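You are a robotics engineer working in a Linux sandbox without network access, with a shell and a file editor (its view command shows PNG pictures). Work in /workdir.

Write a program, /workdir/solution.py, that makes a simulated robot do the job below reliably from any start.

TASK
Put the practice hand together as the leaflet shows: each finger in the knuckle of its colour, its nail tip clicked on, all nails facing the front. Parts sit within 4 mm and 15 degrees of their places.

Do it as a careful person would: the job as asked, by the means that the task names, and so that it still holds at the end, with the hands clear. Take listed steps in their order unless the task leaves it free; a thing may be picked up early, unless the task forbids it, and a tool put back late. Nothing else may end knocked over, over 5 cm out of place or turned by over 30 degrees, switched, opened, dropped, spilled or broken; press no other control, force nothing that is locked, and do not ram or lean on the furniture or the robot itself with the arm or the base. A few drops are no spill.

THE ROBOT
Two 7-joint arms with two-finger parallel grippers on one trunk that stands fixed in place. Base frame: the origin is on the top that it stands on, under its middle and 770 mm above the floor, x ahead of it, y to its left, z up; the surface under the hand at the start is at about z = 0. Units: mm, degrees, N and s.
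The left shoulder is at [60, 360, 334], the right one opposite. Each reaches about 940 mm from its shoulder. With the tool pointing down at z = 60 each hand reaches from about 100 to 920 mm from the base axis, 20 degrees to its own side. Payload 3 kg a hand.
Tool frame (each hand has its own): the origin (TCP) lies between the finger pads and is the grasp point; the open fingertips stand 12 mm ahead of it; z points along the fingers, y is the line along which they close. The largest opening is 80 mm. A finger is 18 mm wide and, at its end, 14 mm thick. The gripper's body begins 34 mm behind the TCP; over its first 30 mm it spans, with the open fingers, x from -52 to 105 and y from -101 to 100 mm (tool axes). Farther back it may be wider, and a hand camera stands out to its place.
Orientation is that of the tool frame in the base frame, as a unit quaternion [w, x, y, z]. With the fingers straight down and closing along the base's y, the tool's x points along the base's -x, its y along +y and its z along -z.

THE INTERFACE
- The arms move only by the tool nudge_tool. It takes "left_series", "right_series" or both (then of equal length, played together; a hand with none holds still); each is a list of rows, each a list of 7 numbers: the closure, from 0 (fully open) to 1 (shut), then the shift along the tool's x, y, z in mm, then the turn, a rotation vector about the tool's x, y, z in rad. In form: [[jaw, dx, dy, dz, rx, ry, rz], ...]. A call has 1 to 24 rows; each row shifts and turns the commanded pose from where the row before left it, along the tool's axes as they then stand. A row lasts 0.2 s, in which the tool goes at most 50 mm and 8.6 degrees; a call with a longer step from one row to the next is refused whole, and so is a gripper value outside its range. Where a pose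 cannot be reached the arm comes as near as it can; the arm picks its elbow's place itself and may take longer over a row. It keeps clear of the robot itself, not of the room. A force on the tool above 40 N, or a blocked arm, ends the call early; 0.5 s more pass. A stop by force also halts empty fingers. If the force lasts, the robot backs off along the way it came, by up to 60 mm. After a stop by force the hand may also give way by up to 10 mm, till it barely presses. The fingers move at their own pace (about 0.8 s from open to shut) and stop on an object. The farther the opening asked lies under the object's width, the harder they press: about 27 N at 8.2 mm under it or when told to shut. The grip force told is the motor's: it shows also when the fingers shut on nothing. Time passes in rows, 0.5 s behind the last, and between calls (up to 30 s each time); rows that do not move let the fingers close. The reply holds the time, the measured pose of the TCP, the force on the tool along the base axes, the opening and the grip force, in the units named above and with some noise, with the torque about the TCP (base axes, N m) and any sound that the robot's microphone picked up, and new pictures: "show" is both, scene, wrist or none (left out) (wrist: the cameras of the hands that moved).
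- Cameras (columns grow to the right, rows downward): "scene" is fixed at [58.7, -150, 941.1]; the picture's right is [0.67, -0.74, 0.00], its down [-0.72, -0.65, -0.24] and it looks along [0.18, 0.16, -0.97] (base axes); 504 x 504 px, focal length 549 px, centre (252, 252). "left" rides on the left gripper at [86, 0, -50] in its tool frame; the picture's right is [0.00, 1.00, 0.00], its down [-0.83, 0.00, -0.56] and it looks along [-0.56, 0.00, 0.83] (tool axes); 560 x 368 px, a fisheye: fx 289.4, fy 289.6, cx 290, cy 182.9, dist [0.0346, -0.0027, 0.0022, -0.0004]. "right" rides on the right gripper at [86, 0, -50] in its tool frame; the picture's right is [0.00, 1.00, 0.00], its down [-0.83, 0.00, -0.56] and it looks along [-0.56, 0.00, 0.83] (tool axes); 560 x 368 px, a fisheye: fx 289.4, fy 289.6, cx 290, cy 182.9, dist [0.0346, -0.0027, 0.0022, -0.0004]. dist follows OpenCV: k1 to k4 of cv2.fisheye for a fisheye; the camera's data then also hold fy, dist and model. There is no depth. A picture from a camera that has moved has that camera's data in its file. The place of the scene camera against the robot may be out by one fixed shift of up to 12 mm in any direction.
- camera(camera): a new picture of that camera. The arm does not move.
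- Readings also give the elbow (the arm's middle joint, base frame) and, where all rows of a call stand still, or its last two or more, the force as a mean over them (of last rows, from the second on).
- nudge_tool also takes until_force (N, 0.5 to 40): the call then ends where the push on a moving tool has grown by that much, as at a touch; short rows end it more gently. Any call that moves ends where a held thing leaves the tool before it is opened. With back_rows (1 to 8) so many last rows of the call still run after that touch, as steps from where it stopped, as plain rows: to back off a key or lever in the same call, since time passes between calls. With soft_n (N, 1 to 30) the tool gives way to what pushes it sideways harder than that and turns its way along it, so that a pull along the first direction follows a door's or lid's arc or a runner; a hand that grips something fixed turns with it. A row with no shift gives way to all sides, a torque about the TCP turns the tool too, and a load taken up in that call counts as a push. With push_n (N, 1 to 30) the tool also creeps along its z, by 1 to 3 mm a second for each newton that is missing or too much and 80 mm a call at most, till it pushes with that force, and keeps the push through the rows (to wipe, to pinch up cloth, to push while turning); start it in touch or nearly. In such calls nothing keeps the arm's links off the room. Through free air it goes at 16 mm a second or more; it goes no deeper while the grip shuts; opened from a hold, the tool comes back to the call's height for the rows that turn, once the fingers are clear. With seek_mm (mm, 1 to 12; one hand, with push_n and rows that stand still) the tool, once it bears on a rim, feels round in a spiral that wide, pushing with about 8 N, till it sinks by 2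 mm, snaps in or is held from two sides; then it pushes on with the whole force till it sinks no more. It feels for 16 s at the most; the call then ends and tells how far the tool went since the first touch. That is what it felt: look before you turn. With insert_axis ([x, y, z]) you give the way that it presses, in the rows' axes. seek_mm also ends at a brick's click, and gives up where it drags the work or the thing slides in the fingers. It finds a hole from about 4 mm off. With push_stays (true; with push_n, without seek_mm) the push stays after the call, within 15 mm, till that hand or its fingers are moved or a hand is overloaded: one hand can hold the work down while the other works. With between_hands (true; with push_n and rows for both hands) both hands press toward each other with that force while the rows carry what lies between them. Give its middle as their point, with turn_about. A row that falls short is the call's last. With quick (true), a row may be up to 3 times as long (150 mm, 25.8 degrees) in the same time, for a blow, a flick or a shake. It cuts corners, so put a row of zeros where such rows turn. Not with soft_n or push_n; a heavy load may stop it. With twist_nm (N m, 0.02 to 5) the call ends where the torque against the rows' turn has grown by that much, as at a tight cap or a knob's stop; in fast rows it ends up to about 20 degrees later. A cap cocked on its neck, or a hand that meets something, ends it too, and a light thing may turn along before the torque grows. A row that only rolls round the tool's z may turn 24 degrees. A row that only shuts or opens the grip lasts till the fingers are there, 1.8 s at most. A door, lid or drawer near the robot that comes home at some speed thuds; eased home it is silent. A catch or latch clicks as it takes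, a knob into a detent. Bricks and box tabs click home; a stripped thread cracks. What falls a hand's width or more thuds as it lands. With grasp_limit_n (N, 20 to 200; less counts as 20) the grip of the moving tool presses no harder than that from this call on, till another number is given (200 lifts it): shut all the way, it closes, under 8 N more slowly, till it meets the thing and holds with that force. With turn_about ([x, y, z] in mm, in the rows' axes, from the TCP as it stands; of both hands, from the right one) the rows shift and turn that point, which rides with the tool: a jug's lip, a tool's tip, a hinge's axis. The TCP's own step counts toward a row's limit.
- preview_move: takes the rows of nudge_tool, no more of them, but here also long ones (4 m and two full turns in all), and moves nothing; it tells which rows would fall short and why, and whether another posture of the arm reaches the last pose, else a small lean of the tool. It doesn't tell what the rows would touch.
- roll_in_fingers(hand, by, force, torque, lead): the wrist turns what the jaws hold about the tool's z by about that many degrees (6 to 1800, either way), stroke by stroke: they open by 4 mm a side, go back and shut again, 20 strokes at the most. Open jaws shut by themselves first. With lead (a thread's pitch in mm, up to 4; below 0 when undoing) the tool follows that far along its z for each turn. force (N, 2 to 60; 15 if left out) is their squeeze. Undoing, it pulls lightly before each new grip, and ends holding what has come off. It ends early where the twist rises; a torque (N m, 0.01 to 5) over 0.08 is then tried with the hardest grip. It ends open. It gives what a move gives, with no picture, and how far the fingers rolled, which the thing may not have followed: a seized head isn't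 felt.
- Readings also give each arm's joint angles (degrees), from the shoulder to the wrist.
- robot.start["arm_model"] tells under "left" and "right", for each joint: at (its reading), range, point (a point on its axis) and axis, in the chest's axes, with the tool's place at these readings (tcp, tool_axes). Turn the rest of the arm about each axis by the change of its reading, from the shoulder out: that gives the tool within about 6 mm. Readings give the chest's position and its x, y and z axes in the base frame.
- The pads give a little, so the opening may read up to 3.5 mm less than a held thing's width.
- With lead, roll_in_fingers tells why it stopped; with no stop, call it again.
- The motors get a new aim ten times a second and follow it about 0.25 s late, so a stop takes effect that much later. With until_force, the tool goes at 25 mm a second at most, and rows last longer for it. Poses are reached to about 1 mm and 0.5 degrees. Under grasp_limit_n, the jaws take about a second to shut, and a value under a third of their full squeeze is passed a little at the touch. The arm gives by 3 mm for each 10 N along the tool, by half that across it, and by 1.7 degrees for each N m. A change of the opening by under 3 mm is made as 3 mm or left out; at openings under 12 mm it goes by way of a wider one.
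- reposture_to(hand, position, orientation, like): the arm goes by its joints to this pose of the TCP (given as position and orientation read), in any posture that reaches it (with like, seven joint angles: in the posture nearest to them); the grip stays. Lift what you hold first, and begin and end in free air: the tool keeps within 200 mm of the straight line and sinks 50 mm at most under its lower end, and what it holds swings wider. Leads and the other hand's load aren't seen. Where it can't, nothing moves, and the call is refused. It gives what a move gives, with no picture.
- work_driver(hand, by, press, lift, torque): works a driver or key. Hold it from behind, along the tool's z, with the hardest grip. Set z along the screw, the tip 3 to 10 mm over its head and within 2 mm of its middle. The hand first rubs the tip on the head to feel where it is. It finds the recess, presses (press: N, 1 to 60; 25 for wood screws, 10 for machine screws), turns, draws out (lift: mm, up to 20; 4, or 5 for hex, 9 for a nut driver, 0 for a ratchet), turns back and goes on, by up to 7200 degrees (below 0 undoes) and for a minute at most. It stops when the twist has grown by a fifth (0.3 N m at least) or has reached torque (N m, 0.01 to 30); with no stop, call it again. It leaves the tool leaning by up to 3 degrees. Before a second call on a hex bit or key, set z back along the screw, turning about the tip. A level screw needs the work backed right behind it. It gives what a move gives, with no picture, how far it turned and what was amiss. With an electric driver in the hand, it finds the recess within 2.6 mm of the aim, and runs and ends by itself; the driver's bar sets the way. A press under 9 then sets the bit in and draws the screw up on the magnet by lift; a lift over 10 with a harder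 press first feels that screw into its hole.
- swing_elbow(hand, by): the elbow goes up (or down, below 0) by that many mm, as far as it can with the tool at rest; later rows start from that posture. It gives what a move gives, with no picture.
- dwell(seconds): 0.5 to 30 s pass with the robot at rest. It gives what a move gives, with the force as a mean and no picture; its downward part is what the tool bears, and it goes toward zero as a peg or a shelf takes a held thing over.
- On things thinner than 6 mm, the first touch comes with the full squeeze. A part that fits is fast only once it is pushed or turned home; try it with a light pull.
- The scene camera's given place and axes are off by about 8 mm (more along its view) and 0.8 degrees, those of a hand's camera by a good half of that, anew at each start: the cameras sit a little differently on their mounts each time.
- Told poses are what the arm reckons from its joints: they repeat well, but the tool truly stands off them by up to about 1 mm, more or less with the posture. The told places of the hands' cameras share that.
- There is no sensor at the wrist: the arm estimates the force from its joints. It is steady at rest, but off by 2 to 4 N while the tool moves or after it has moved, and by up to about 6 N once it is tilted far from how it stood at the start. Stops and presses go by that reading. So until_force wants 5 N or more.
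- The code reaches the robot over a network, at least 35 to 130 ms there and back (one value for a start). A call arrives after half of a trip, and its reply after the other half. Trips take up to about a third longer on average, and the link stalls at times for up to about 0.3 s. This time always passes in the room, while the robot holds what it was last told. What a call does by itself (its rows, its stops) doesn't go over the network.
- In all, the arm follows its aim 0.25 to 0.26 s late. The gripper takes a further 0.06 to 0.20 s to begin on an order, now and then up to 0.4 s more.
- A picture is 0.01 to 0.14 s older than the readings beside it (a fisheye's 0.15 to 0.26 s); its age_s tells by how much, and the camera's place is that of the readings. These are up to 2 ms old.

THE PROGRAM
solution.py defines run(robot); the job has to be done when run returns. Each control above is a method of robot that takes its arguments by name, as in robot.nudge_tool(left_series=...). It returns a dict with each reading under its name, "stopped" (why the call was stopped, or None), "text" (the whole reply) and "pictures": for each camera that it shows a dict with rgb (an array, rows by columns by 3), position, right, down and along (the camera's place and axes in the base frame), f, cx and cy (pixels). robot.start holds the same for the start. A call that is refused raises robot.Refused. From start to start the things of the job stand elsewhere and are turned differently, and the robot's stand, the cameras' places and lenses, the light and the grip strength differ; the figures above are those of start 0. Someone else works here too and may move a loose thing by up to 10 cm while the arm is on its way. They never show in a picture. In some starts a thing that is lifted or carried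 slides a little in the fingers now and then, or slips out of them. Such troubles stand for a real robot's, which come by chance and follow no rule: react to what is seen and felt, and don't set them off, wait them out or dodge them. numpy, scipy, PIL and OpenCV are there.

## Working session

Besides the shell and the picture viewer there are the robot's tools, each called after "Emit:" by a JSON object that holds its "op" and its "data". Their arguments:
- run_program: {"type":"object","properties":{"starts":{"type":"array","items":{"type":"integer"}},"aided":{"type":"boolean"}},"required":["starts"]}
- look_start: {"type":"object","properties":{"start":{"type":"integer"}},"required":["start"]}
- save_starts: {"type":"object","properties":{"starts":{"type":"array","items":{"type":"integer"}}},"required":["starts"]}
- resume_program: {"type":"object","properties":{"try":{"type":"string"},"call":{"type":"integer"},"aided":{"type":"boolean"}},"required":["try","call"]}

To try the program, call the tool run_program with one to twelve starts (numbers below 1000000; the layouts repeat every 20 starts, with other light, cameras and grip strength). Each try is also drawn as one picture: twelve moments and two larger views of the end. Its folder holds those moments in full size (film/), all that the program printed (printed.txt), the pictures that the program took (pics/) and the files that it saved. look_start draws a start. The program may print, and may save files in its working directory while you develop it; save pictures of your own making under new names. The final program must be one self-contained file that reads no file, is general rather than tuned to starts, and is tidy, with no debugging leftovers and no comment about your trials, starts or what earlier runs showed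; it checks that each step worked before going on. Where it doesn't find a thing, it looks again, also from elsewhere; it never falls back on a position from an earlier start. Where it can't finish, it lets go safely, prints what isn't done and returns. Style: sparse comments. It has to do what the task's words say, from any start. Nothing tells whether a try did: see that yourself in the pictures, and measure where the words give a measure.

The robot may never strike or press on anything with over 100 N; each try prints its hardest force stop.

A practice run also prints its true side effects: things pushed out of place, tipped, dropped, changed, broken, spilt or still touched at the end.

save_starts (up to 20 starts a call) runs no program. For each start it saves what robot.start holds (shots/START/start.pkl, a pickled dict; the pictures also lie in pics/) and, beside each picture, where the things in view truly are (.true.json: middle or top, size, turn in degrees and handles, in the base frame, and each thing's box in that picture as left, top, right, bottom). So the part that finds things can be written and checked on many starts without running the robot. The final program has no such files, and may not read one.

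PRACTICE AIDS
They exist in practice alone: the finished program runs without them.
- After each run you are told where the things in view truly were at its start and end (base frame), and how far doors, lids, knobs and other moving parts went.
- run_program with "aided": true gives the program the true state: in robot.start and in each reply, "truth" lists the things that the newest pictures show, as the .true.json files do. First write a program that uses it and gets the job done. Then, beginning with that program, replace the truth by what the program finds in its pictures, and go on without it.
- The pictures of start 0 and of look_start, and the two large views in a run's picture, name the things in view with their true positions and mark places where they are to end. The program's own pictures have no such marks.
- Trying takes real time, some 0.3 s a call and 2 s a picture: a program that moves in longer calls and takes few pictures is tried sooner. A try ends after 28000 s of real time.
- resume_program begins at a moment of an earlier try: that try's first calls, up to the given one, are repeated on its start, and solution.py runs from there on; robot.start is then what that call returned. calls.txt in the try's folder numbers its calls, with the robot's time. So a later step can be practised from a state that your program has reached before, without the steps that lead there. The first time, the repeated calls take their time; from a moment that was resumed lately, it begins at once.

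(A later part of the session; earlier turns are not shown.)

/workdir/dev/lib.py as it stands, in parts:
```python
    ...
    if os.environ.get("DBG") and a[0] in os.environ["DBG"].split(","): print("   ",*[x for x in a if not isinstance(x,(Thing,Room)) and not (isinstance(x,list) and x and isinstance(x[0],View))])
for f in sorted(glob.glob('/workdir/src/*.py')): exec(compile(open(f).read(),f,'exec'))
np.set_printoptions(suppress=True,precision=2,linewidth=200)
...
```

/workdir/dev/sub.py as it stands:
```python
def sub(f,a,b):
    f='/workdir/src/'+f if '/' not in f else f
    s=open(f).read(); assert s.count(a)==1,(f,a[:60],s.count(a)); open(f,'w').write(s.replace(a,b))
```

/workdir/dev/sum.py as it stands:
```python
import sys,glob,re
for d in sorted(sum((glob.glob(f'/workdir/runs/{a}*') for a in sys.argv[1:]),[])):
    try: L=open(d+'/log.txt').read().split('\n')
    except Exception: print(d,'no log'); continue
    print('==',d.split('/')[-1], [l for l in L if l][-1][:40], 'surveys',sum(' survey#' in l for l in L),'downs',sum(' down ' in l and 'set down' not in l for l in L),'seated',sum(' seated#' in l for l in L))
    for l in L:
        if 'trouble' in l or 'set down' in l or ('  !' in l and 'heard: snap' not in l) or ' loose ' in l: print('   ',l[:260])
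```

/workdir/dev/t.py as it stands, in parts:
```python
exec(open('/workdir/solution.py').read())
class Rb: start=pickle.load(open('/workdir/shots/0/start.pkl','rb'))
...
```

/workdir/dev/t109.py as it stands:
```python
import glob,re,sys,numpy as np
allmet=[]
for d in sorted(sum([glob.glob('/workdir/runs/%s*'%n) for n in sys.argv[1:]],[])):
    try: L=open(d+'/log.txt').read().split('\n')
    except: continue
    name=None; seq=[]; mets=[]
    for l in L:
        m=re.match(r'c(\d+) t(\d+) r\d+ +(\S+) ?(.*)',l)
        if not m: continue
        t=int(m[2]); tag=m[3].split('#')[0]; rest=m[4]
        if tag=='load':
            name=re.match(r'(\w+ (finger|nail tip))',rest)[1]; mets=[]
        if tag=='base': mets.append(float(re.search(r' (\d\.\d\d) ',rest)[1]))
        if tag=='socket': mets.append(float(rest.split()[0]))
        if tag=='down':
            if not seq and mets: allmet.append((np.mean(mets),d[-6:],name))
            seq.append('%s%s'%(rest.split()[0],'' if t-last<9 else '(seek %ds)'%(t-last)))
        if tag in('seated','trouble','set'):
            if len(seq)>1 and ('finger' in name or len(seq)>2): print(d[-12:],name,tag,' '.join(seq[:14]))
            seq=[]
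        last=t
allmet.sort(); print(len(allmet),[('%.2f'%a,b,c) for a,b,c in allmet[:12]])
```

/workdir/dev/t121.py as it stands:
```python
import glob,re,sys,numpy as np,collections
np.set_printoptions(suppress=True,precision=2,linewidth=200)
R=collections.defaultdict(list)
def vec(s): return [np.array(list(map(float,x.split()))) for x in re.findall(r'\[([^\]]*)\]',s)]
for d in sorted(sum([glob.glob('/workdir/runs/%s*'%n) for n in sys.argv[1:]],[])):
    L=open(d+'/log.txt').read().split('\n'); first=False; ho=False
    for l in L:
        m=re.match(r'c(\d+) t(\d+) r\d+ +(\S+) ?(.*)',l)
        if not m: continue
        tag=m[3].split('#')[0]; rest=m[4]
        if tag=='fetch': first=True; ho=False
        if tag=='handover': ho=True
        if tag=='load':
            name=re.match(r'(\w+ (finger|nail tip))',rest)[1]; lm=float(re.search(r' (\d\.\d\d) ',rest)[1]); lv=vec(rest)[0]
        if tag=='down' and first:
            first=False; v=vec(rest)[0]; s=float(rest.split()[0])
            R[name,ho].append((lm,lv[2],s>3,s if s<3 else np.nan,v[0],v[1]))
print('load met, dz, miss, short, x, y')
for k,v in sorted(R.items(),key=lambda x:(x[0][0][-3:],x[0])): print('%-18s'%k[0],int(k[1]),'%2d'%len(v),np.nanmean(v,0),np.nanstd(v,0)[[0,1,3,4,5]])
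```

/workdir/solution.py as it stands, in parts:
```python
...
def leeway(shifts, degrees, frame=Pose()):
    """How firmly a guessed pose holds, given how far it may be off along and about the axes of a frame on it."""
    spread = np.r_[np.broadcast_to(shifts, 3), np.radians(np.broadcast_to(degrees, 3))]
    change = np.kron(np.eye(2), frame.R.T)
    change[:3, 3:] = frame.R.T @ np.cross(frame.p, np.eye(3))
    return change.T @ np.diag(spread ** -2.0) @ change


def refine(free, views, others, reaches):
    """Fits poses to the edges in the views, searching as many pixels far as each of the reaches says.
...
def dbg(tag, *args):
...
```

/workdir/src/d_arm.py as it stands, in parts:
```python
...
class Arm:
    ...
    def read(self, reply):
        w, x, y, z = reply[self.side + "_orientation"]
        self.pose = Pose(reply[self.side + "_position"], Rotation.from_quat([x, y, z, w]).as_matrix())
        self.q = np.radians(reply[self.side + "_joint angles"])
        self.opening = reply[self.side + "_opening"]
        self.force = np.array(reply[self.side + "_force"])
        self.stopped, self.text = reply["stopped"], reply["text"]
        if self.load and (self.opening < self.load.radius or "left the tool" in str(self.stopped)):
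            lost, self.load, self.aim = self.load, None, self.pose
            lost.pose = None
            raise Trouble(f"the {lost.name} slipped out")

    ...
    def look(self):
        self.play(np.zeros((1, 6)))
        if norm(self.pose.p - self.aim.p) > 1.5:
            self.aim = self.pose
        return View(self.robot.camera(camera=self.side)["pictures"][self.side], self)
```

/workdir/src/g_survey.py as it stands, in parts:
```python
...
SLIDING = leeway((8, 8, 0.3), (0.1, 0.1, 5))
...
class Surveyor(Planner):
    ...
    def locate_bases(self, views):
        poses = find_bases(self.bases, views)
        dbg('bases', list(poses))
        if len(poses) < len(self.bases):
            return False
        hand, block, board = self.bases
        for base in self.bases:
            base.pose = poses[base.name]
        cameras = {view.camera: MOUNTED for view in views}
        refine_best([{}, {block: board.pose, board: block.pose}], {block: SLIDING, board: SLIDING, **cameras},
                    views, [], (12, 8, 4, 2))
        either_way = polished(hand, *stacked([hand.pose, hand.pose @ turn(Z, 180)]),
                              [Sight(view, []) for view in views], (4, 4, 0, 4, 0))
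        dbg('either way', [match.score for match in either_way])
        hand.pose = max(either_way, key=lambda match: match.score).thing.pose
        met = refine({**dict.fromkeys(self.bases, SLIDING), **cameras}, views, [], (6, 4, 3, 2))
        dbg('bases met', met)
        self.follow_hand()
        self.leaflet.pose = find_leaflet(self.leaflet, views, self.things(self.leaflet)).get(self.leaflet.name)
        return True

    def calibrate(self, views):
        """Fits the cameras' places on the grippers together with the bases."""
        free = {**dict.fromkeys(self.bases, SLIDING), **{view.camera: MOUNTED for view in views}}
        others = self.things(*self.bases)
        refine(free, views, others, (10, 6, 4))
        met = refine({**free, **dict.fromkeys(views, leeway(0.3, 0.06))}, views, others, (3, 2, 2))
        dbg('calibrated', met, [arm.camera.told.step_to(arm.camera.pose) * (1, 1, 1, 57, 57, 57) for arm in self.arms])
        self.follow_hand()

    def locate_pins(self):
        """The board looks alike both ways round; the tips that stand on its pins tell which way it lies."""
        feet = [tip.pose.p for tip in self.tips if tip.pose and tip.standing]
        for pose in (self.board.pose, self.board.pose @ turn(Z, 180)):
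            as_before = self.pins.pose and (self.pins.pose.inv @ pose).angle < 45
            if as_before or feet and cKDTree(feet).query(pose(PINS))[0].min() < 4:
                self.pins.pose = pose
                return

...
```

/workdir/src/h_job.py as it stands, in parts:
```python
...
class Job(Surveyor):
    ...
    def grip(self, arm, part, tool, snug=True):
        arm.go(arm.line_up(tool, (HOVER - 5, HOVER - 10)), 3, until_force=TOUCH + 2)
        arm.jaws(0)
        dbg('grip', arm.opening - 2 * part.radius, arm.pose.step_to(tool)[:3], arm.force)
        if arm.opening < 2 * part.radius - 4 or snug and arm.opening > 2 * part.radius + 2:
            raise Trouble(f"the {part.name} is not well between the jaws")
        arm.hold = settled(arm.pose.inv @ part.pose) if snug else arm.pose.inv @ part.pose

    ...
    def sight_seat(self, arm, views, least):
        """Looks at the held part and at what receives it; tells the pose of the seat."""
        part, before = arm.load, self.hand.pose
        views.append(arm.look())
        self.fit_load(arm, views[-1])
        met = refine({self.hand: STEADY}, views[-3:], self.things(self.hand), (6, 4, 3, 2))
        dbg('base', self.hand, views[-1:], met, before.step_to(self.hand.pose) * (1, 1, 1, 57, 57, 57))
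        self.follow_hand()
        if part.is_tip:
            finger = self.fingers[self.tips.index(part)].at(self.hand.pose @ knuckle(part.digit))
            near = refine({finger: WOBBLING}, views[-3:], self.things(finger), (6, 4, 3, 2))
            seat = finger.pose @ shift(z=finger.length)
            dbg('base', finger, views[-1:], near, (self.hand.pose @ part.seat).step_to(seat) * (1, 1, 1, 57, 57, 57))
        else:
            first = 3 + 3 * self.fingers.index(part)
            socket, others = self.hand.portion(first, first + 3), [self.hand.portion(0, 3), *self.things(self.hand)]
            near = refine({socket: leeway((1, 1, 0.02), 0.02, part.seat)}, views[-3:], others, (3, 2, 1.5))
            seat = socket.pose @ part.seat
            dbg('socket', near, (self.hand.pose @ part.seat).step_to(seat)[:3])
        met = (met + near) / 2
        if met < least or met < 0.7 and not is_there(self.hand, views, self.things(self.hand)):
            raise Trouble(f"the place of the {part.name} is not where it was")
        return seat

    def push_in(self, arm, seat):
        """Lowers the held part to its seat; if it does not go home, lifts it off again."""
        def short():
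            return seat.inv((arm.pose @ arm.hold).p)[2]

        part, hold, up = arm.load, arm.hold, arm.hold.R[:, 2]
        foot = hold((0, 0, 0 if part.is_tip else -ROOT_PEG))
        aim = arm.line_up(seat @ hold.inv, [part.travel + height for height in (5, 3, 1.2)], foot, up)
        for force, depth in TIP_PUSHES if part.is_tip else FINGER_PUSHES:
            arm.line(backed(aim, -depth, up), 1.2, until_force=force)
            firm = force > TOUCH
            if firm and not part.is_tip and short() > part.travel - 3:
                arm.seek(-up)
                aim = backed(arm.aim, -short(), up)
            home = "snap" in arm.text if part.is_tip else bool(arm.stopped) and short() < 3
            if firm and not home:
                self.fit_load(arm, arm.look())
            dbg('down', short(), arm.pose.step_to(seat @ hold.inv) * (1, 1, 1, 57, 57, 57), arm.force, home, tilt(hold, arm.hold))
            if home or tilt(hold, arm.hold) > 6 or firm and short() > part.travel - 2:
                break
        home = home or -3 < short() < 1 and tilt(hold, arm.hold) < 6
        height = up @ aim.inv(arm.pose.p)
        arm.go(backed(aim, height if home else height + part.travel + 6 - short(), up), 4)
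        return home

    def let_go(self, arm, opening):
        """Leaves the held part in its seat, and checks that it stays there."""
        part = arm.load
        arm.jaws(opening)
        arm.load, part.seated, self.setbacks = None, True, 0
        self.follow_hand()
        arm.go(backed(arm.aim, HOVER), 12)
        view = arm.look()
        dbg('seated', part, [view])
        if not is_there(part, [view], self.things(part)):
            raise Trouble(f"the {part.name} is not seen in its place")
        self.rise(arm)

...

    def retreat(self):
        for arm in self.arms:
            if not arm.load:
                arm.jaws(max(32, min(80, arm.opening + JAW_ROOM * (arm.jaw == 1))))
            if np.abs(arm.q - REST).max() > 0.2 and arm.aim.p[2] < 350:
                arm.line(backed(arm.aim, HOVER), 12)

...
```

Emit:
{"op": "run_program", "data": {"starts": [112,113,114,115,116,117,118,119,120,121,122,123]}}

```text
start 112: the program ran to its end; ended at 750 s after 481 calls; force stops 0; side effects: none; picture: runs/045_start112/film.png
truly, at the start (base frame, mm): practice hand middle [244.0, 12.0, 66.0], turned -161.0 degrees; practice thumb middle [313.0, 376.0, 10.0], turned -5.0 degrees; practice index finger middle [325.0, 171.0, 40.0], turned -110.0 degrees; practice middle finger middle [260.0, 254.0, 45.0], turned -82.0 degrees; practice ring finger middle [325.0, 226.0, 42.0], turned -65.0 degrees; practice little finger middle [260.0, 198.0, 34.0], turned -100.0 degrees; red nail tip middle [249.0, -212.0, 31.0], turned -107.0 degrees; yellow nail tip middle [313.0, -242.0, 31.0], turned -82.0 degrees; green nail tip middle [236.0, -252.0, 21.0], turned 6.0 degrees; blue nail tip middle [315.0, -187.0, 31.0], turned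 -100.0 degrees; purple nail tip middle [312.0, -297.0, 31.0], turned -78.0 degrees; practice hand leaflet middle [570.0, -171.0, 133.0], turned -82.0 degrees; nail tip board middle [284.0, -241.0, 9.0], turned -92.0 degrees
truly, at the end (base frame, mm): practice hand middle [244.0, 12.0, 66.0], turned -161.0 degrees; practice thumb middle [311.0, 35.0, 98.0], turned -161.0 degrees; practice index finger middle [281.0, 25.0, 147.0], turned -162.0 degrees; practice middle finger middle [255.0, 16.0, 156.0], turned -161.0 degrees; practice ring finger middle [229.0, 7.0, 150.0], turned -161.0 degrees; practice little finger middle [204.0, -1.0, 133.0], turned -161.0 degrees; red nail tip middle [329.0, 42.0, 125.0], turned -159.0 degrees; yellow nail tip middle [286.0, 27.0, 191.0], turned -159.0 degrees; green nail tip middle [254.0, 17.0, 206.0], turned -160.0 degrees; blue nail tip middle [225.0, 6.0, 197.0], turned -160.0 degrees; purple nail tip middle [192.0, -4.0, 170.0], turned -160.0 degrees
the practice hand is complete

start 113: the program ran to its end; ended at 687 s after 459 calls; force stops 0; side effects: none; picture: runs/045_start113/film.png
truly, at the start (base frame, mm): practice hand middle [285.0, -8.0, 66.0], turned -132.0 degrees; practice thumb middle [369.0, 236.0, 24.0], turned 37.0 degrees; practice index finger middle [279.0, 187.0, 40.0], turned -122.0 degrees; practice middle finger middle [232.0, 281.0, 45.0], turned -94.0 degrees; practice ring finger middle [290.0, 241.0, 42.0], turned -77.0 degrees; practice little finger middle [220.0, 226.0, 34.0], turned -112.0 degrees; red nail tip middle [244.0, -206.0, 31.0], turned -99.0 degrees; yellow nail tip middle [311.0, -228.0, 31.0], turned -74.0 degrees; green nail tip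 middle [249.0, -262.0, 31.0], turned -62.0 degrees; blue nail tip middle [306.0, -173.0, 31.0], turned -92.0 degrees; purple nail tip middle [317.0, -282.0, 31.0], turned -70.0 degrees; practice hand leaflet middle [603.0, -128.0, 133.0], turned -98.0 degrees; nail tip board middle [282.0, -230.0, 9.0], turned -84.0 degrees
truly, at the end (base frame, mm): practice hand middle [285.0, -8.0, 66.0], turned -132.0 degrees; practice thumb middle [332.0, 45.0, 98.0], turned -132.0 degrees; practice index finger middle [311.0, 21.0, 147.0], turned -132.0 degrees; practice middle finger middle [292.0, 1.0, 156.0], turned -136.0 degrees; practice ring finger middle [274.0, -20.0, 150.0], turned -131.0 degrees; practice little finger middle [257.0, -39.0, 133.0], turned -130.0 degrees; red nail tip middle [345.0, 60.0, 125.0], turned -129.0 degrees; yellow nail tip middle [314.0, 26.0, 191.0], turned -130.0 degrees; green nail tip middle [292.0, 1.0, 206.0], turned -131.0 degrees; blue nail tip middle [271.0, -23.0, 197.0], turned -130.0 degrees; purple nail tip middle [248.0, -48.0, 170.0], turned -130.0 degrees
the practice hand is complete

start 114: the program ran to its end; ended at 824 s after 525 calls; force stops 0; side effects: none; picture: runs/045_start114/film.png
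truly, at the start (base frame, mm): practice hand middle [271.0, -7.0, 66.0], turned -37.0 degrees; practice thumb middle [354.0, 296.0, 29.0], turned -73.0 degrees; practice index finger middle [362.0, 186.0, 40.0], turned -105.0 degrees; practice middle finger middle [291.0, 264.0, 45.0], turned -77.0 degrees; practice ring finger middle [358.0, 241.0, 42.0], turned -60.0 degrees; practice little finger middle [296.0, 208.0, 34.0], turned -95.0 degrees; red nail tip middle [221.0, -181.0, 21.0], turned -49.0 degrees; yellow nail tip middle [305.0, -216.0, 31.0], turned -85.0 degrees; green nail tip middle [238.0, -238.0, 31.0], turned -73.0 degrees; blue nail tip middle [310.0, -161.0, 31.0], turned -103.0 degrees; purple nail tip middle [283.0, -263.0, 20.0], turned -49.0 degrees; practice hand leaflet middle [639.0, -92.0, 133.0], turned -79.0 degrees
truly, at the end (base frame, mm): practice hand middle [271.0, -7.0, 66.0], turned -37.0 degrees; practice thumb middle [215.0, 35.0, 98.0], turned -37.0 degrees; practice index finger middle [240.0, 16.0, 147.0], turned -34.0 degrees; practice middle finger middle [262.0, 0.0, 156.0], turned -37.0 degrees; practice ring finger middle [284.0, -16.0, 150.0], turned -37.0 degrees; practice little finger middle [304.0, -32.0, 133.0], turned -36.0 degrees; red nail tip middle [199.0, 47.0, 125.0], turned -35.0 degrees; yellow nail tip middle [235.0, 19.0, 191.0], turned -34.0 degrees; green nail tip middle [262.0, 0.0, 206.0], turned -35.0 degrees; blue nail tip middle [287.0, -19.0, 197.0], turned -36.0 degrees; purple nail tip middle [312.0, -38.0, 171.0], turned -39.0 degrees
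the practice hand is complete

start 115: the program ran to its end; ended at 869 s after 550 calls; force stops 0; side effects: none; picture: runs/045_start115/film.png
truly, at the start (base frame, mm): practice hand middle [266.0, -24.0, 66.0], turned -101.0 degrees; practice thumb middle [319.0, 289.0, 29.0], turned -84.0 degrees; practice index finger middle [309.0, 179.0, 40.0], turned -116.0 degrees; practice middle finger middle [252.0, 268.0, 45.0], turned -88.0 degrees; practice ring finger middle [314.0, 234.0, 42.0], turned -71.0 degrees; practice little finger middle [246.0, 213.0, 34.0], turned -106.0 degrees; red nail tip middle [241.0, -198.0, 21.0], turned -123.0 degrees; yellow nail tip middle [314.0, -240.0, 31.0], turned -73.0 degrees; green nail tip middle [253.0, -276.0, 31.0], turned -61.0 degrees; blue nail tip middle [288.0, -122.0, 8.0], turned 90.0 degrees; purple nail tip middle [338.0, -302.0, 20.0], turned 41.0 degrees; practice hand leaflet middle [620.0, -84.0, 133.0], turned -103.0 degrees; nail tip board middle [285.0, -244.0, 9.0], turned -83.0 degrees; finger block middle [284.0, 237.0, 10.0], turned -96.0 degrees
truly, at the end (base frame, mm): practice hand middle [266.0, -24.0, 66.0], turned -101.0 degrees; practice thumb middle [280.0, 45.0, 98.0], turned -102.0 degrees; practice index finger middle [273.0, 14.0, 147.0], turned -101.0 degrees; practice middle finger middle [268.0, -13.0, 156.0], turned -103.0 degrees; practice ring finger middle [263.0, -40.0, 150.0], turned -102.0 degrees; practice little finger middle [257.0, -66.0, 133.0], turned -101.0 degrees; red nail tip middle [283.0, 64.0, 125.0], turned -101.0 degrees; yellow nail tip middle [274.0, 19.0, 192.0], turned -100.0 degrees; green nail tip middle [268.0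, -13.0, 206.0], turned -102.0 degrees; blue nail tip middle [261.0, -44.0, 197.0], turned -104.0 degrees; purple nail tip middle [254.0, -78.0, 170.0], turned -99.0 degrees
the practice hand is complete

start 116: the program ran to its end; ended at 739 s after 486 calls; force stops 0; side effects: none; picture: runs/045_start116/film.png
truly, at the start (base frame, mm): practice hand middle [300.0, -34.0, 66.0], turned -78.0 degrees; practice thumb middle [331.0, 261.0, 29.0], turned -90.0 degrees; practice index finger middle [308.0, 153.0, 40.0], turned -122.0 degrees; practice middle finger middle [262.0, 248.0, 45.0], turned -94.0 degrees; practice ring finger middle [320.0, 207.0, 42.0], turned -77.0 degrees; practice little finger middle [250.0, 193.0, 34.0], turned -112.0 degrees; red nail tip middle [238.0, -201.0, 31.0], turned -103.0 degrees; yellow nail tip middle [302.0, -240.0, 20.0], turned 98.0 degrees; green nail tip middle [241.0, -285.0, 21.0], turned -98.0 degrees; blue nail tip middle [302.0, -172.0, 31.0], turned -96.0 degrees; purple nail tip middle [306.0, -282.0, 31.0], turned -74.0 degrees; practice hand leaflet middle [579.0, -136.0, 133.0], turned -72.0 degrees
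truly, at the end (base frame, mm): practice hand middle [300.0, -34.0, 66.0], turned -78.0 degrees; practice thumb middle [286.0, 35.0, 98.0], turned -78.0 degrees; practice index finger middle [292.0, 4.0, 147.0], turned -77.0 degrees; practice middle finger middle [298.0, -23.0, 156.0], turned -79.0 degrees; practice ring finger middle [304.0, -49.0, 150.0], turned -78.0 degrees; practice little finger middle [309.0, -76.0, 133.0], turned -78.0 degrees; red nail tip middle [281.0, 54.0, 125.0], turned -78.0 degrees; yellow nail tip middle [291.0, 9.0, 192.0], turned -75.0 degrees; green nail tip middle [298.0, -23.0, 206.0], turned -77.0 degrees; blue nail tip middle [304.0, -53.0, 197.0], turned -78.0 degrees; purple nail tip middle [310.0, -87.0, 170.0], turned -76.0 degrees
the practice hand is complete

start 117: the program ran to its end; ended at 990 s after 578 calls; force stops 0; side effects: none; picture: runs/045_start117/film.png
truly, at the start (base frame, mm): practice hand middle [277.0, 11.0, 66.0], turned -77.0 degrees; practice thumb middle [172.0, 297.0, 10.0], turned -98.0 degrees; practice index finger middle [327.0, 167.0, 40.0], turned -109.0 degrees; practice middle finger middle [260.0, 249.0, 45.0], turned -81.0 degrees; practice ring finger middle [326.0, 222.0, 42.0], turned -64.0 degrees; practice little finger middle [261.0, 193.0, 34.0], turned -99.0 degrees; red nail tip middle [223.0, -211.0, 21.0], turned 160.0 degrees; yellow nail tip middle [294.0, -235.0, 20.0], turned 110.0 degrees; green nail tip middle [239.0, -273.0, 31.0], turned -72.0 degrees; blue nail tip middle [310.0, -195.0, 31.0], turned -102.0 degrees; purple nail tip middle [302.0, -305.0, 31.0], turned -80.0 degrees; practice hand leaflet middle [650.0, -88.0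, 133.0], turned -82.0 degrees; hair roller middle [350.0, -754.0, 133.0], turned 180.0 degrees; finger block middle [296.0, 222.0, 10.0], turned -89.0 degrees
truly, at the end (base frame, mm): practice hand middle [277.0, 11.0, 66.0], turned -77.0 degrees; practice thumb middle [261.0, 79.0, 98.0], turned -77.0 degrees; practice index finger middle [268.0, 48.0, 147.0], turned -76.0 degrees; practice middle finger middle [274.0, 21.0, 156.0], turned -75.0 degrees; practice ring finger middle [280.0, -5.0, 150.0], turned -77.0 degrees; practice little finger middle [286.0, -31.0, 133.0], turned -77.0 degrees; red nail tip middle [255.0, 99.0, 125.0], turned -77.0 degrees; yellow nail tip middle [266.0, 53.0, 192.0], turned -77.0 degrees; green nail tip middle [274.0, 21.0, 206.0], turned -76.0 degrees; blue nail tip middle [281.0, -9.0, 197.0], turned -77.0 degrees; purple nail tip middle [288.0, -43.0, 170.0], turned -76.0 degrees
the practice hand is complete

start 118: the program ran to its end; ended at 698 s after 454 calls; force stops 0; side effects: none; picture: runs/045_start118/film.png
truly, at the start (base frame, mm): practice hand middle [264.0, -2.0, 66.0], turned -79.0 degrees; practice thumb middle [358.0, 277.0, 29.0], turned -75.0 degrees; practice index finger middle [363.0, 168.0, 40.0], turned -107.0 degrees; practice middle finger middle [294.0, 248.0, 45.0], turned -79.0 degrees; practice ring finger middle [360.0, 222.0, 42.0], turned -62.0 degrees; practice little finger middle [296.0, 192.0, 34.0], turned -97.0 degrees; red nail tip middle [230.0, -197.0, 31.0], turned -110.0 degrees; yellow nail tip middle [292.0, -231.0, 31.0], turned -85.0 degrees; green nail tip middle [226.0, -237.0, 21.0], turned -101.0 degrees; blue nail tip middle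 [297.0, -176.0, 31.0], turned -103.0 degrees; purple nail tip middle [286.0, -286.0, 31.0], turned -81.0 degrees; practice hand leaflet middle [592.0, -80.0, 133.0], turned -96.0 degrees; finger block middle [330.0, 221.0, 10.0], turned -87.0 degrees; nail tip board middle [262.0, -228.0, 9.0], turned -95.0 degrees
truly, at the end (base frame, mm): practice hand middle [264.0, -2.0, 66.0], turned -79.0 degrees; practice thumb middle [250.0, 67.0, 98.0], turned -79.0 degrees; practice index finger middle [256.0, 36.0, 147.0], turned -79.0 degrees; practice middle finger middle [262.0, 8.0, 156.0], turned -79.0 degrees; practice ring finger middle [266.0, -18.0, 150.0], turned -80.0 degrees; practice little finger middle [271.0, -43.0, 133.0], turned -80.0 degrees; red nail tip middle [246.0, 86.0, 125.0], turned -80.0 degrees; yellow nail tip middle [255.0, 42.0, 191.0], turned -77.0 degrees; green nail tip middle [261.0, 9.0, 206.0], turned -80.0 degrees; blue nail tip middle [267.0, -22.0, 197.0], turned -79.0 degrees; purple nail tip middle [273.0, -52.0, 170.0], turned -80.0 degrees
the practice hand is complete

start 119: the program ran to its end; ended at 812 s after 528 calls; force stops 0; side effects: none; picture: runs/045_start119/film.png
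truly, at the start (base frame, mm): practice hand middle [307.0, -30.0, 66.0], turned -108.0 degrees; practice thumb middle [200.0, 182.0, 10.0], turned 87.0 degrees; practice index finger middle [327.0, 180.0, 40.0], turned -112.0 degrees; practice middle finger middle [265.0, 265.0, 45.0], turned -84.0 degrees; practice ring finger middle [329.0, 235.0, 42.0], turned -67.0 degrees; practice little finger middle [263.0, 209.0, 34.0], turned -102.0 degrees; red nail tip middle [253.0, -200.0, 31.0], turned -106.0 degrees; yellow nail tip middle [318.0, -229.0, 31.0], turned -81.0 degrees; green nail tip middle [252.0, -256.0, 31.0], turned -69.0 degrees; blue nail tip middle [329.0, -186.0, 20.0], turned -49.0 degrees; purple nail tip middle [331.0, -268.0, 20.0], turned -78.0 degrees; practice hand leaflet middle [607.0, -130.0, 133.0], turned -100.0 degrees; nail tip board middle [288.0, -229.0, 9.0], turned -91.0 degrees
truly, at the end (base frame, mm): practice hand middle [307.0, -30.0, 66.0], turned -108.0 degrees; practice thumb middle [328.0, 37.0, 98.0], turned -110.0 degrees; practice index finger middle [319.0, 7.0, 147.0], turned -108.0 degrees; practice middle finger middle [310.0, -19.0, 156.0], turned -108.0 degrees; practice ring finger middle [302.0, -45.0, 150.0], turned -108.0 degrees; practice little finger middle [294.0, -71.0, 133.0], turned -107.0 degrees; red nail tip middle [334.0, 56.0, 125.0], turned -108.0 degrees; yellow nail tip middle [320.0, 12.0, 191.0], turned -106.0 degrees; green nail tip middle [310.0, -19.0, 206.0], turned -107.0 degrees; blue nail tip middle [300.0, -49.0, 197.0], turned -110.0 degrees; purple nail tip middle [290.0, -81.0, 170.0], turned -106.0 degrees
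the practice hand is complete

start 120: the program ran to its end; ended at 872 s after 554 calls; force stops 0; side effects: none; picture: runs/045_start120/film.png
truly, at the start (base frame, mm): practice hand middle [256.0, 20.0, 66.0], turned -91.0 degrees; practice thumb middle [354.0, 272.0, 29.0], turned -91.0 degrees; practice index finger middle [329.0, 164.0, 40.0], turned -123.0 degrees; practice middle finger middle [284.0, 260.0, 45.0], turned -95.0 degrees; practice ring finger middle [341.0, 218.0, 42.0], turned -78.0 degrees; practice little finger middle [272.0, 205.0, 34.0], turned -113.0 degrees; red nail tip middle [249.0, -212.0, 31.0], turned -118.0 degrees; yellow nail tip middle [287.0, -240.0, 20.0], turned 167.0 degrees; green nail tip middle [245.0, -278.0, 21.0], turned -127.0 degrees; blue nail tip middle [318.0, -201.0, 31.0], turned -111.0 degrees; purple nail tip middle [293.0, -308.0, 31.0], turned -89.0 degrees; practice hand leaflet middle [597.0, -126.0, 133.0], turned -103.0 degrees; finger block middle [312.0, 225.0, 10.0], turned -103.0 degrees; nail tip board middle [277.0, -248.0, 9.0], turned -103.0 degrees
truly, at the end (base frame, mm): practice hand middle [256.0, 20.0, 66.0], turned -92.0 degrees; practice thumb middle [258.0, 90.0, 98.0], turned -92.0 degrees; practice index finger middle [257.0, 59.0, 147.0], turned -90.0 degrees; practice middle finger middle [256.0, 31.0, 156.0], turned -91.0 degrees; practice ring finger middle [256.0, 4.0, 150.0], turned -92.0 degrees; practice little finger middle [255.0, -23.0, 133.0], turned -90.0 degrees; red nail tip middle [259.0, 110.0, 125.0], turned -89.0 degrees; yellow nail tip middle [257.0, 64.0, 192.0], turned -93.0 degrees; green nail tip middle [256.0, 31.0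, 206.0], turned -93.0 degrees; blue nail tip middle [255.0, 0.0, 197.0], turned -89.0 degrees; purple nail tip middle [254.0, -34.0, 170.0], turned -91.0 degrees
the index nail tip is not where it was
the practice hand is complete

start 121: the program ran to its end; ended at 692 s after 464 calls; force stops 0; side effects: none; picture: runs/045_start121/film.png
truly, at the start (base frame, mm): practice hand middle [244.0, -8.0, 66.0], turned -105.0 degrees; practice thumb middle [346.0, 368.0, 10.0], turned -1.0 degrees; practice index finger middle [329.0, 174.0, 40.0], turned -112.0 degrees; practice middle finger middle [267.0, 259.0, 45.0], turned -84.0 degrees; practice ring finger middle [331.0, 229.0, 42.0], turned -67.0 degrees; practice little finger middle [265.0, 203.0, 34.0], turned -102.0 degrees; red nail tip middle [222.0, -195.0, 31.0], turned -102.0 degrees; yellow nail tip middle [288.0, -220.0, 31.0], turned -77.0 degrees; green nail tip middle [225.0, -251.0, 31.0], turned -65.0 degrees; blue nail tip middle [286.0, -165.0, 31.0], turned -95.0 degrees; purple nail tip middle [291.0, -275.0, 31.0], turned -73.0 degrees; practice hand leaflet middle [614.0, -90.0, 133.0], turned -93.0 degrees; finger block middle [301.0, 230.0, 10.0], turned -92.0 degrees; hair roller middle [350.0, -754.0, 133.0], turned 180.0 degrees
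truly, at the end (base frame, mm): practice hand middle [244.0, -9.0, 66.0], turned -105.0 degrees; practice thumb middle [262.0, 59.0, 98.0], turned -105.0 degrees; practice index finger middle [254.0, 29.0, 147.0], turned -105.0 degrees; practice middle finger middle [247.0, 2.0, 156.0], turned -104.0 degrees; practice ring finger middle [240.0, -24.0, 150.0], turned -105.0 degrees; practice little finger middle [233.0, -49.0, 133.0], turned -104.0 degrees; red nail tip middle [267.0, 78.0, 125.0], turned -104.0 degrees; yellow nail tip middle [255.0, 34.0, 192.0], turned -105.0 degrees; green nail tip middle [246.0, 2.0, 206.0], turned -106.0 degrees; blue nail tip middle [239.0, -28.0, 197.0], turned -104.0 degrees; purple nail tip middle [230.0, -58.0, 170.0], turned -104.0 degrees
the practice hand is complete

start 122: the program ran to its end; ended at 714 s after 491 calls; force stops 0; side effects: none; picture: runs/045_start122/film.png
truly, at the start (base frame, mm): practice hand middle [274.0, 33.0, 66.0], turned -82.0 degrees; practice thumb middle [300.0, 366.0, 10.0], turned -178.0 degrees; practice index finger middle [325.0, 171.0, 40.0], turned -110.0 degrees; practice middle finger middle [260.0, 254.0, 45.0], turned -82.0 degrees; practice ring finger middle [325.0, 226.0, 42.0], turned -65.0 degrees; practice little finger middle [260.0, 198.0, 34.0], turned -100.0 degrees; red nail tip middle [251.0, -215.0, 21.0], turned 150.0 degrees; yellow nail tip middle [324.0, -235.0, 31.0], turned -81.0 degrees; green nail tip middle [259.0, -262.0, 31.0], turned -69.0 degrees; blue nail tip middle [325.0, -180.0, 31.0], turned -99.0 degrees; purple nail tip middle [323.0, -290.0, 31.0], turned -77.0 degrees; practice hand leaflet middle [598.0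, -145.0, 133.0], turned -107.0 degrees; nail tip board middle [295.0, -234.0, 9.0], turned -91.0 degrees
truly, at the end (base frame, mm): practice hand middle [274.0, 33.0, 66.0], turned -82.0 degrees; practice thumb middle [263.0, 103.0, 98.0], turned -82.0 degrees; practice index finger middle [268.0, 71.0, 147.0], turned -80.0 degrees; practice middle finger middle [272.0, 44.0, 156.0], turned -81.0 degrees; practice ring finger middle [276.0, 18.0, 150.0], turned -81.0 degrees; practice little finger middle [280.0, -8.0, 133.0], turned -83.0 degrees; red nail tip middle [260.0, 123.0, 125.0], turned -81.0 degrees; yellow nail tip middle [267.0, 77.0, 192.0], turned -78.0 degrees; green nail tip middle [272.0, 44.0, 206.0], turned -80.0 degrees; blue nail tip middle [277.0, 14.0, 197.0], turned -81.0 degrees; purple nail tip middle [281.0, -17.0, 170.0], turned -81.0 degrees
the practice hand is complete

start 123: the program ran to its end; ended at 768 s after 484 calls; force stops 0; side effects: none; picture: runs/045_start123/film.png
truly, at the start (base frame, mm): practice hand middle [243.0, 23.0, 66.0], turned -126.0 degrees; practice thumb middle [364.0, 286.0, 29.0], turned -96.0 degrees; practice index finger middle [329.0, 182.0, 40.0], turned -128.0 degrees; practice middle finger middle [293.0, 281.0, 45.0], turned -100.0 degrees; practice ring finger middle [346.0, 234.0, 42.0], turned -83.0 degrees; red nail tip middle [236.0, -219.0, 31.0], turned -110.0 degrees; yellow nail tip middle [298.0, -253.0, 31.0], turned -85.0 degrees; green nail tip middle [231.0, -275.0, 31.0], turned -73.0 degrees; blue nail tip middle [280.0, -206.0, 20.0], turned -79.0 degrees; purple nail tip middle [293.0, -308.0, 31.0], turned -81.0 degrees; practice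 hand leaflet middle [615.0, -128.0, 133.0], turned -83.0 degrees; finger block middle [318.0, 243.0, 10.0], turned -108.0 degrees
truly, at the end (base frame, mm): practice hand middle [244.0, 23.0, 66.0], turned -126.0 degrees; practice thumb middle [284.0, 80.0, 98.0], turned -126.0 degrees; practice index finger middle [266.0, 55.0, 147.0], turned -127.0 degrees; practice middle finger middle [250.0, 32.0, 156.0], turned -126.0 degrees; practice ring finger middle [234.0, 10.0, 150.0], turned -125.0 degrees; practice little finger middle [218.0, -12.0, 133.0], turned -126.0 degrees; red nail tip middle [295.0, 97.0, 125.0], turned -125.0 degrees; yellow nail tip middle [269.0, 59.0, 191.0], turned -127.0 degrees; green nail tip middle [250.0, 32.0, 206.0], turned -127.0 degrees; blue nail tip middle [231.0, 7.0, 197.0], turned -123.0 degrees; purple nail tip middle [211.0, -21.0, 170.0], turned -124.0 degrees
the practice hand is complete
```

```bash
cd /workdir; cp solution.py dev/sol_045.py; cp -r src dev/src_045; python3 dev/sum.py 045 2>&1 | cut -c1-220 | head -40; python3 dev/t109.py 045 2>&1 | cut -c1-200 | head -40; python3 dev/t121.py 045 2>&1 | cut -c1-200| head -40
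```

```text
== 045_start112 c481 t750 r792 end surveys 1 downs 10 seated 10
    c395 t618 r674 loose 0.53 0.79 0.81 0.79
== 045_start113 c459 t687 r769 end surveys 1 downs 13 seated 10
    c262 t413 r500   !nudge_tool stopped in row 2 (right hand): it sank and bears again, or is held from two sides; the commanded pose is now the measured one []
== 045_start114 c522 t824 r844 end surveys 1 downs 11 seated 10
    c229 t362 r356 set down thumb finger [ 410.01 -239.74   33.28]
    c264 t446 r456   !refused [  28.  -15.   35.  136.  -97.    8. -130.] [-14. -22.  15.  24. -47. -27. -53.]
    c266 t450 r460   !refused [  16.  -37.   48.  160. -144.  -20. -183.] [-13. -23.  14.  24. -46. -28. -53.]
    c266 t450 r460   !refused [  23.  -26.   41.  148. -120.   -6. -157.] [ -6. -11.   7.  12. -23. -14. -26.]
== 045_start115 c550 t869 r877 end surveys 1 downs 11 seated 10
    c463 t727 r752 set down ring nail tip [443.26 119.74  19.28]
== 045_start116 c485 t739 r788 end surveys 1 downs 10 seated 10
    c335 t519 r587   !refused [ 109.  -32.  -50.  147.  149.  -25. -159.] [ 20. -15. -24.  10.  50. -28. -51.]
== 045_start117 c578 t990 r974 end surveys 1 downs 10 seated 10
    c226 t403 r441 set down thumb finger [425.26 210.01  17.41]
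    c280 t520 r558 set down thumb finger [440.1  210.08  38.99]
== 045_start118 c453 t698 r775 end surveys 1 downs 11 seated 10
    c364 t571 r642   !refused [  98.  -37.  -39.  155.  151.  -25. -178.] [ 10. -16. -14.  13.  51. -26. -49.]
== 045_start119 c528 t812 r874 end surveys 1 downs 11 seated 10
    c232 t384 r466 loose 0.54 0.68 0.62 0.70
== 045_start120 c553 t872 r879 end surveys 2 downs 11 seated 10
    c238 t379 r397   !nudge_tool stopped in row 2 (right hand): it sank and bears again, or is held from two sides; the commanded pose is now the measured one []
    c331 t518 r562   !refused [ 110.  -37.  -65.  155.  153.  -21. -187.] [ 18. -18. -26.  14.  52. -27. -55.]
    c416 t636 r686 trouble#96 the index nail tip is not where it was @ assemble:1646 step:1672 fetch:1685
== 045_start121 c464 t692 r787 end surveys 1 downs 11 seated 10
== 045_start122 c490 t714 r815 end surveys 1 downs 10 seated 10
    c235 t364 r464   !refused [  85.   14.  -74.  158.  -86.   -6. -121.] [-10. -12.  18.  -2.  54.  15.   1.]
== 045_start123 c484 t768 r811 end surveys 1 downs 10 seated 10
    c417 t647 r712 set down middle nail tip [469.79 209.89  17.31]
045_start113 middle finger seated 12.01 0.01
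045_start113 index finger seated 12.73 0.26
045_start113 thumb finger seated 12.18 -0.40
045_start114 thumb finger seated 12.62 -0.16
045_start115 index finger seated 12.37 0.30
045_start118 index finger seated 11.88 -0.00
045_start119 thumb finger seated 12.69 0.33
045_start120 thumb finger seated 12.21 -0.14
045_start121 thumb finger seated 12.14 -0.07
120 [('0.57', 'art117', 'thumb nail tip'), ('0.58', 'art122', 'thumb nail tip'), ('0.59', 'art113', 'thumb finger'), ('0.60', 'art122', 'thumb finger'), ('0.61', 'art116', 'thumb finger'), ('0.62', 'a
load met, dz, miss, short, x, y
index finger       0 12 [ 0.77  0.08  0.25 -0.07 -0.07  0.07] [0.04 0.17 0.23 0.25 0.15]
little finger      0 12 [ 0.73 -0.02  0.    0.2   0.19 -0.14] [0.05 0.08 0.3  0.2  0.2 ]
middle finger      0 12 [ 0.75  0.05  0.08 -0.1   0.28  0.03] [0.05 0.19 0.32 0.27 0.29]
ring finger        0 12 [ 0.75  0.01  0.    0.08  0.08 -0.07] [0.04 0.07 0.24 0.22 0.25]
thumb finger       0  8 [ 0.71 -0.04  0.38  0.43  0.04 -0.13] [0.06 0.07 0.35 0.26 0.15]
thumb finger       1  4 [ 0.75 -0.02  0.5  -0.3   0.48  0.1 ] [0.03 0.07 0.45 0.39 0.34]
index nail tip     0  9 [ 0.79 -0.07  0.   -1.14  0.9  -0.29] [0.04 0.05 0.17 0.4  0.41]
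index nail tip     1  3 [ 0.77  0.02  0.   -0.81  0.11 -0.4 ] [0.04 0.11 0.69 0.66 0.61]
little nail tip    0  9 [ 0.81 -0.08  0.   -0.98  0.57 -0.13] [0.02 0.05 0.21 0.23 0.32]
little nail tip    1  3 [ 0.84 -0.03  0.   -0.78  0.66 -0.23] [0.03 0.04 0.33 0.46 0.65]
middle nail tip    0  8 [ 0.82 -0.05  0.   -1.2   0.33  0.26] [0.03 0.04 0.39 0.46 0.58]
middle nail tip    1  4 [ 0.78 -0.04  0.   -1.07  0.17  0.16] [0.01 0.08 0.18 0.51 0.37]
ring nail tip      0  9 [ 0.79 -0.05  0.   -1.03  0.71 -0.05] [0.06 0.06 0.23 0.37 0.47]
ring nail tip      1  3 [ 0.83 -0.12  0.   -1.22  0.39 -0.06] [0.02 0.05 0.12 0.71 0.14]
thumb nail tip     0  8 [ 0.75 -0.04  0.   -0.74  0.03 -0.52] [0.04 0.05 0.43 0.34 0.47]
thumb nail tip     1  4 [ 0.75 -0.06  0.   -0.97  0.26 -0.31] [0.03 0.07 0.19 0.51 0.14]
```

```bash
cd /workdir/dev; cat sub.py; cat > /tmp/p.py <<'EOF'
from sub import sub
sub('g_survey.py', """        met = refine({**dict.fromkeys(self.bases, SLIDING), **cameras}, views, [], (6, 4, 3, 2))
        dbg('bases met', met)
""", """        _met = refine({**dict.fromkeys(self.bases, SLIDING), **cameras}, views, [], (6, 4, 3, 2))
        dbg('bases met', _met)
""")
sub('g_survey.py', """        met = refine({**free, **dict.fromkeys(views, leeway(0.3, 0.06))}, views, others, (3, 2, 2))
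        dbg('calibrated', met,""", """        _met = refine({**free, **dict.fromkeys(views, leeway(0.3, 0.06))}, views, others, (3, 2, 2))
        dbg('calibrated', _met,""")
sub('h_job.py', """        part, before = arm.load, self.hand.pose
        views.append(arm.look())""", """        part = arm.load
        _before = self.hand.pose
        views.append(arm.look())""")
sub('h_job.py', "met, before.step_to", "met, _before.step_to")
sub('d_arm.py', """        self.force = np.array(reply[self.side + "_force"])""", """        self._force = np.array(reply[self.side + "_force"])""")
sub('h_job.py', "[:3], arm.force)", "[:3], arm._force)")
sub('h_job.py', "arm.force, home", "arm._force, home")
sub('h_job.py', """    def retreat(self):
        for arm in self.arms:
            if not arm.load:""", """    def retreat(self):
        for arm in sorted(self.arms, key=lambda arm: bool(arm.load)):
            if not arm.load:""")
EOF
PYTHONPATH=. python3 /tmp/p.py
cat > final.py <<'EOF'
"""src/ -> tidy solution.py (debug lines stripped) and a check for unused names."""
import ast, glob, re, sys, collections
src = '\n\n\n'.join(open(f).read().strip('\n') for f in sorted(glob.glob('/workdir/src/*.py'))) + '\n'
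out = []
for line in src.split('\n'):
    s = line.strip()
    if s.startswith('dbg(') or s.startswith('_before =') or s.startswith('self._force ='):
        continue
    out.append(line.replace('_met = ', '') if s.startswith('_met = ') else line)
src = '\n'.join(out)
tree = ast.parse(src)
loads = collections.Counter()
for n in ast.walk(tree):
    if isinstance(n, ast.Name) and isinstance(n.ctx, ast.Load): loads[n.id] += 1
    if isinstance(n, ast.Attribute) and isinstance(n.ctx, ast.Load): loads['.' + n.attr] += 1
for n in ast.walk(tree):
    if isinstance(n, (ast.FunctionDef, ast.ClassDef)) and not n.name.startswith('__') and n.name != 'run':
        if not loads[n.name] and not loads['.' + n.name]: print('unused def', n.name)
    if isinstance(n, ast.Attribute) and isinstance(n.ctx, ast.Store) and not loads['.' + n.attr]: print('unused attr', n.attr, n.lineno)
    if isinstance(n, (ast.Import, ast.ImportFrom)):
        for a in n.names:
            if not loads[a.asname or a.name]: print('unused import', a.name)
    if isinstance(n, ast.FunctionDef):
        l = {m.id for m in ast.walk(n) if isinstance(m, ast.Name) and isinstance(m.ctx, ast.Load)}
        st = {m.id for m in ast.walk(n) if isinstance(m, ast.Name) and isinstance(m.ctx, ast.Store)} | {a.arg for a in n.args.args}
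        for v in st - l - {'_', 'self'}: print('unused local', n.name, v)
for n in tree.body:
    if isinstance(n, ast.Assign):
        for m in ast.walk(n):
            if isinstance(m, ast.Name) and isinstance(m.ctx, ast.Store) and not loads[m.id]: print('unused global', m.id)
for i, line in enumerate(src.split('\n'), 1):
    if len(line) > 120: print('long', i, len(line))
    if 'dbg' in line or line != line.rstrip(): print('dirty', i, line)
open(sys.argv[1] if len(sys.argv) > 1 else '/workdir/solution.py', 'w').write(src)
print(len(src.split('\n')), 'lines')
EOF
python3 final.py /tmp/final.py
```

```text
def sub(f,a,b):
    f='/workdir/src/'+f if '/' not in f else f
    s=open(f).read(); assert s.count(a)==1,(f,a[:60],s.count(a)); open(f,'w').write(s.replace(a,b))
long 291 121
long 579 122
long 1013 124
long 1055 123
long 1064 122
long 1406 124
long 1483 123
long 1530 121
long 1604 124
1905 lines
```

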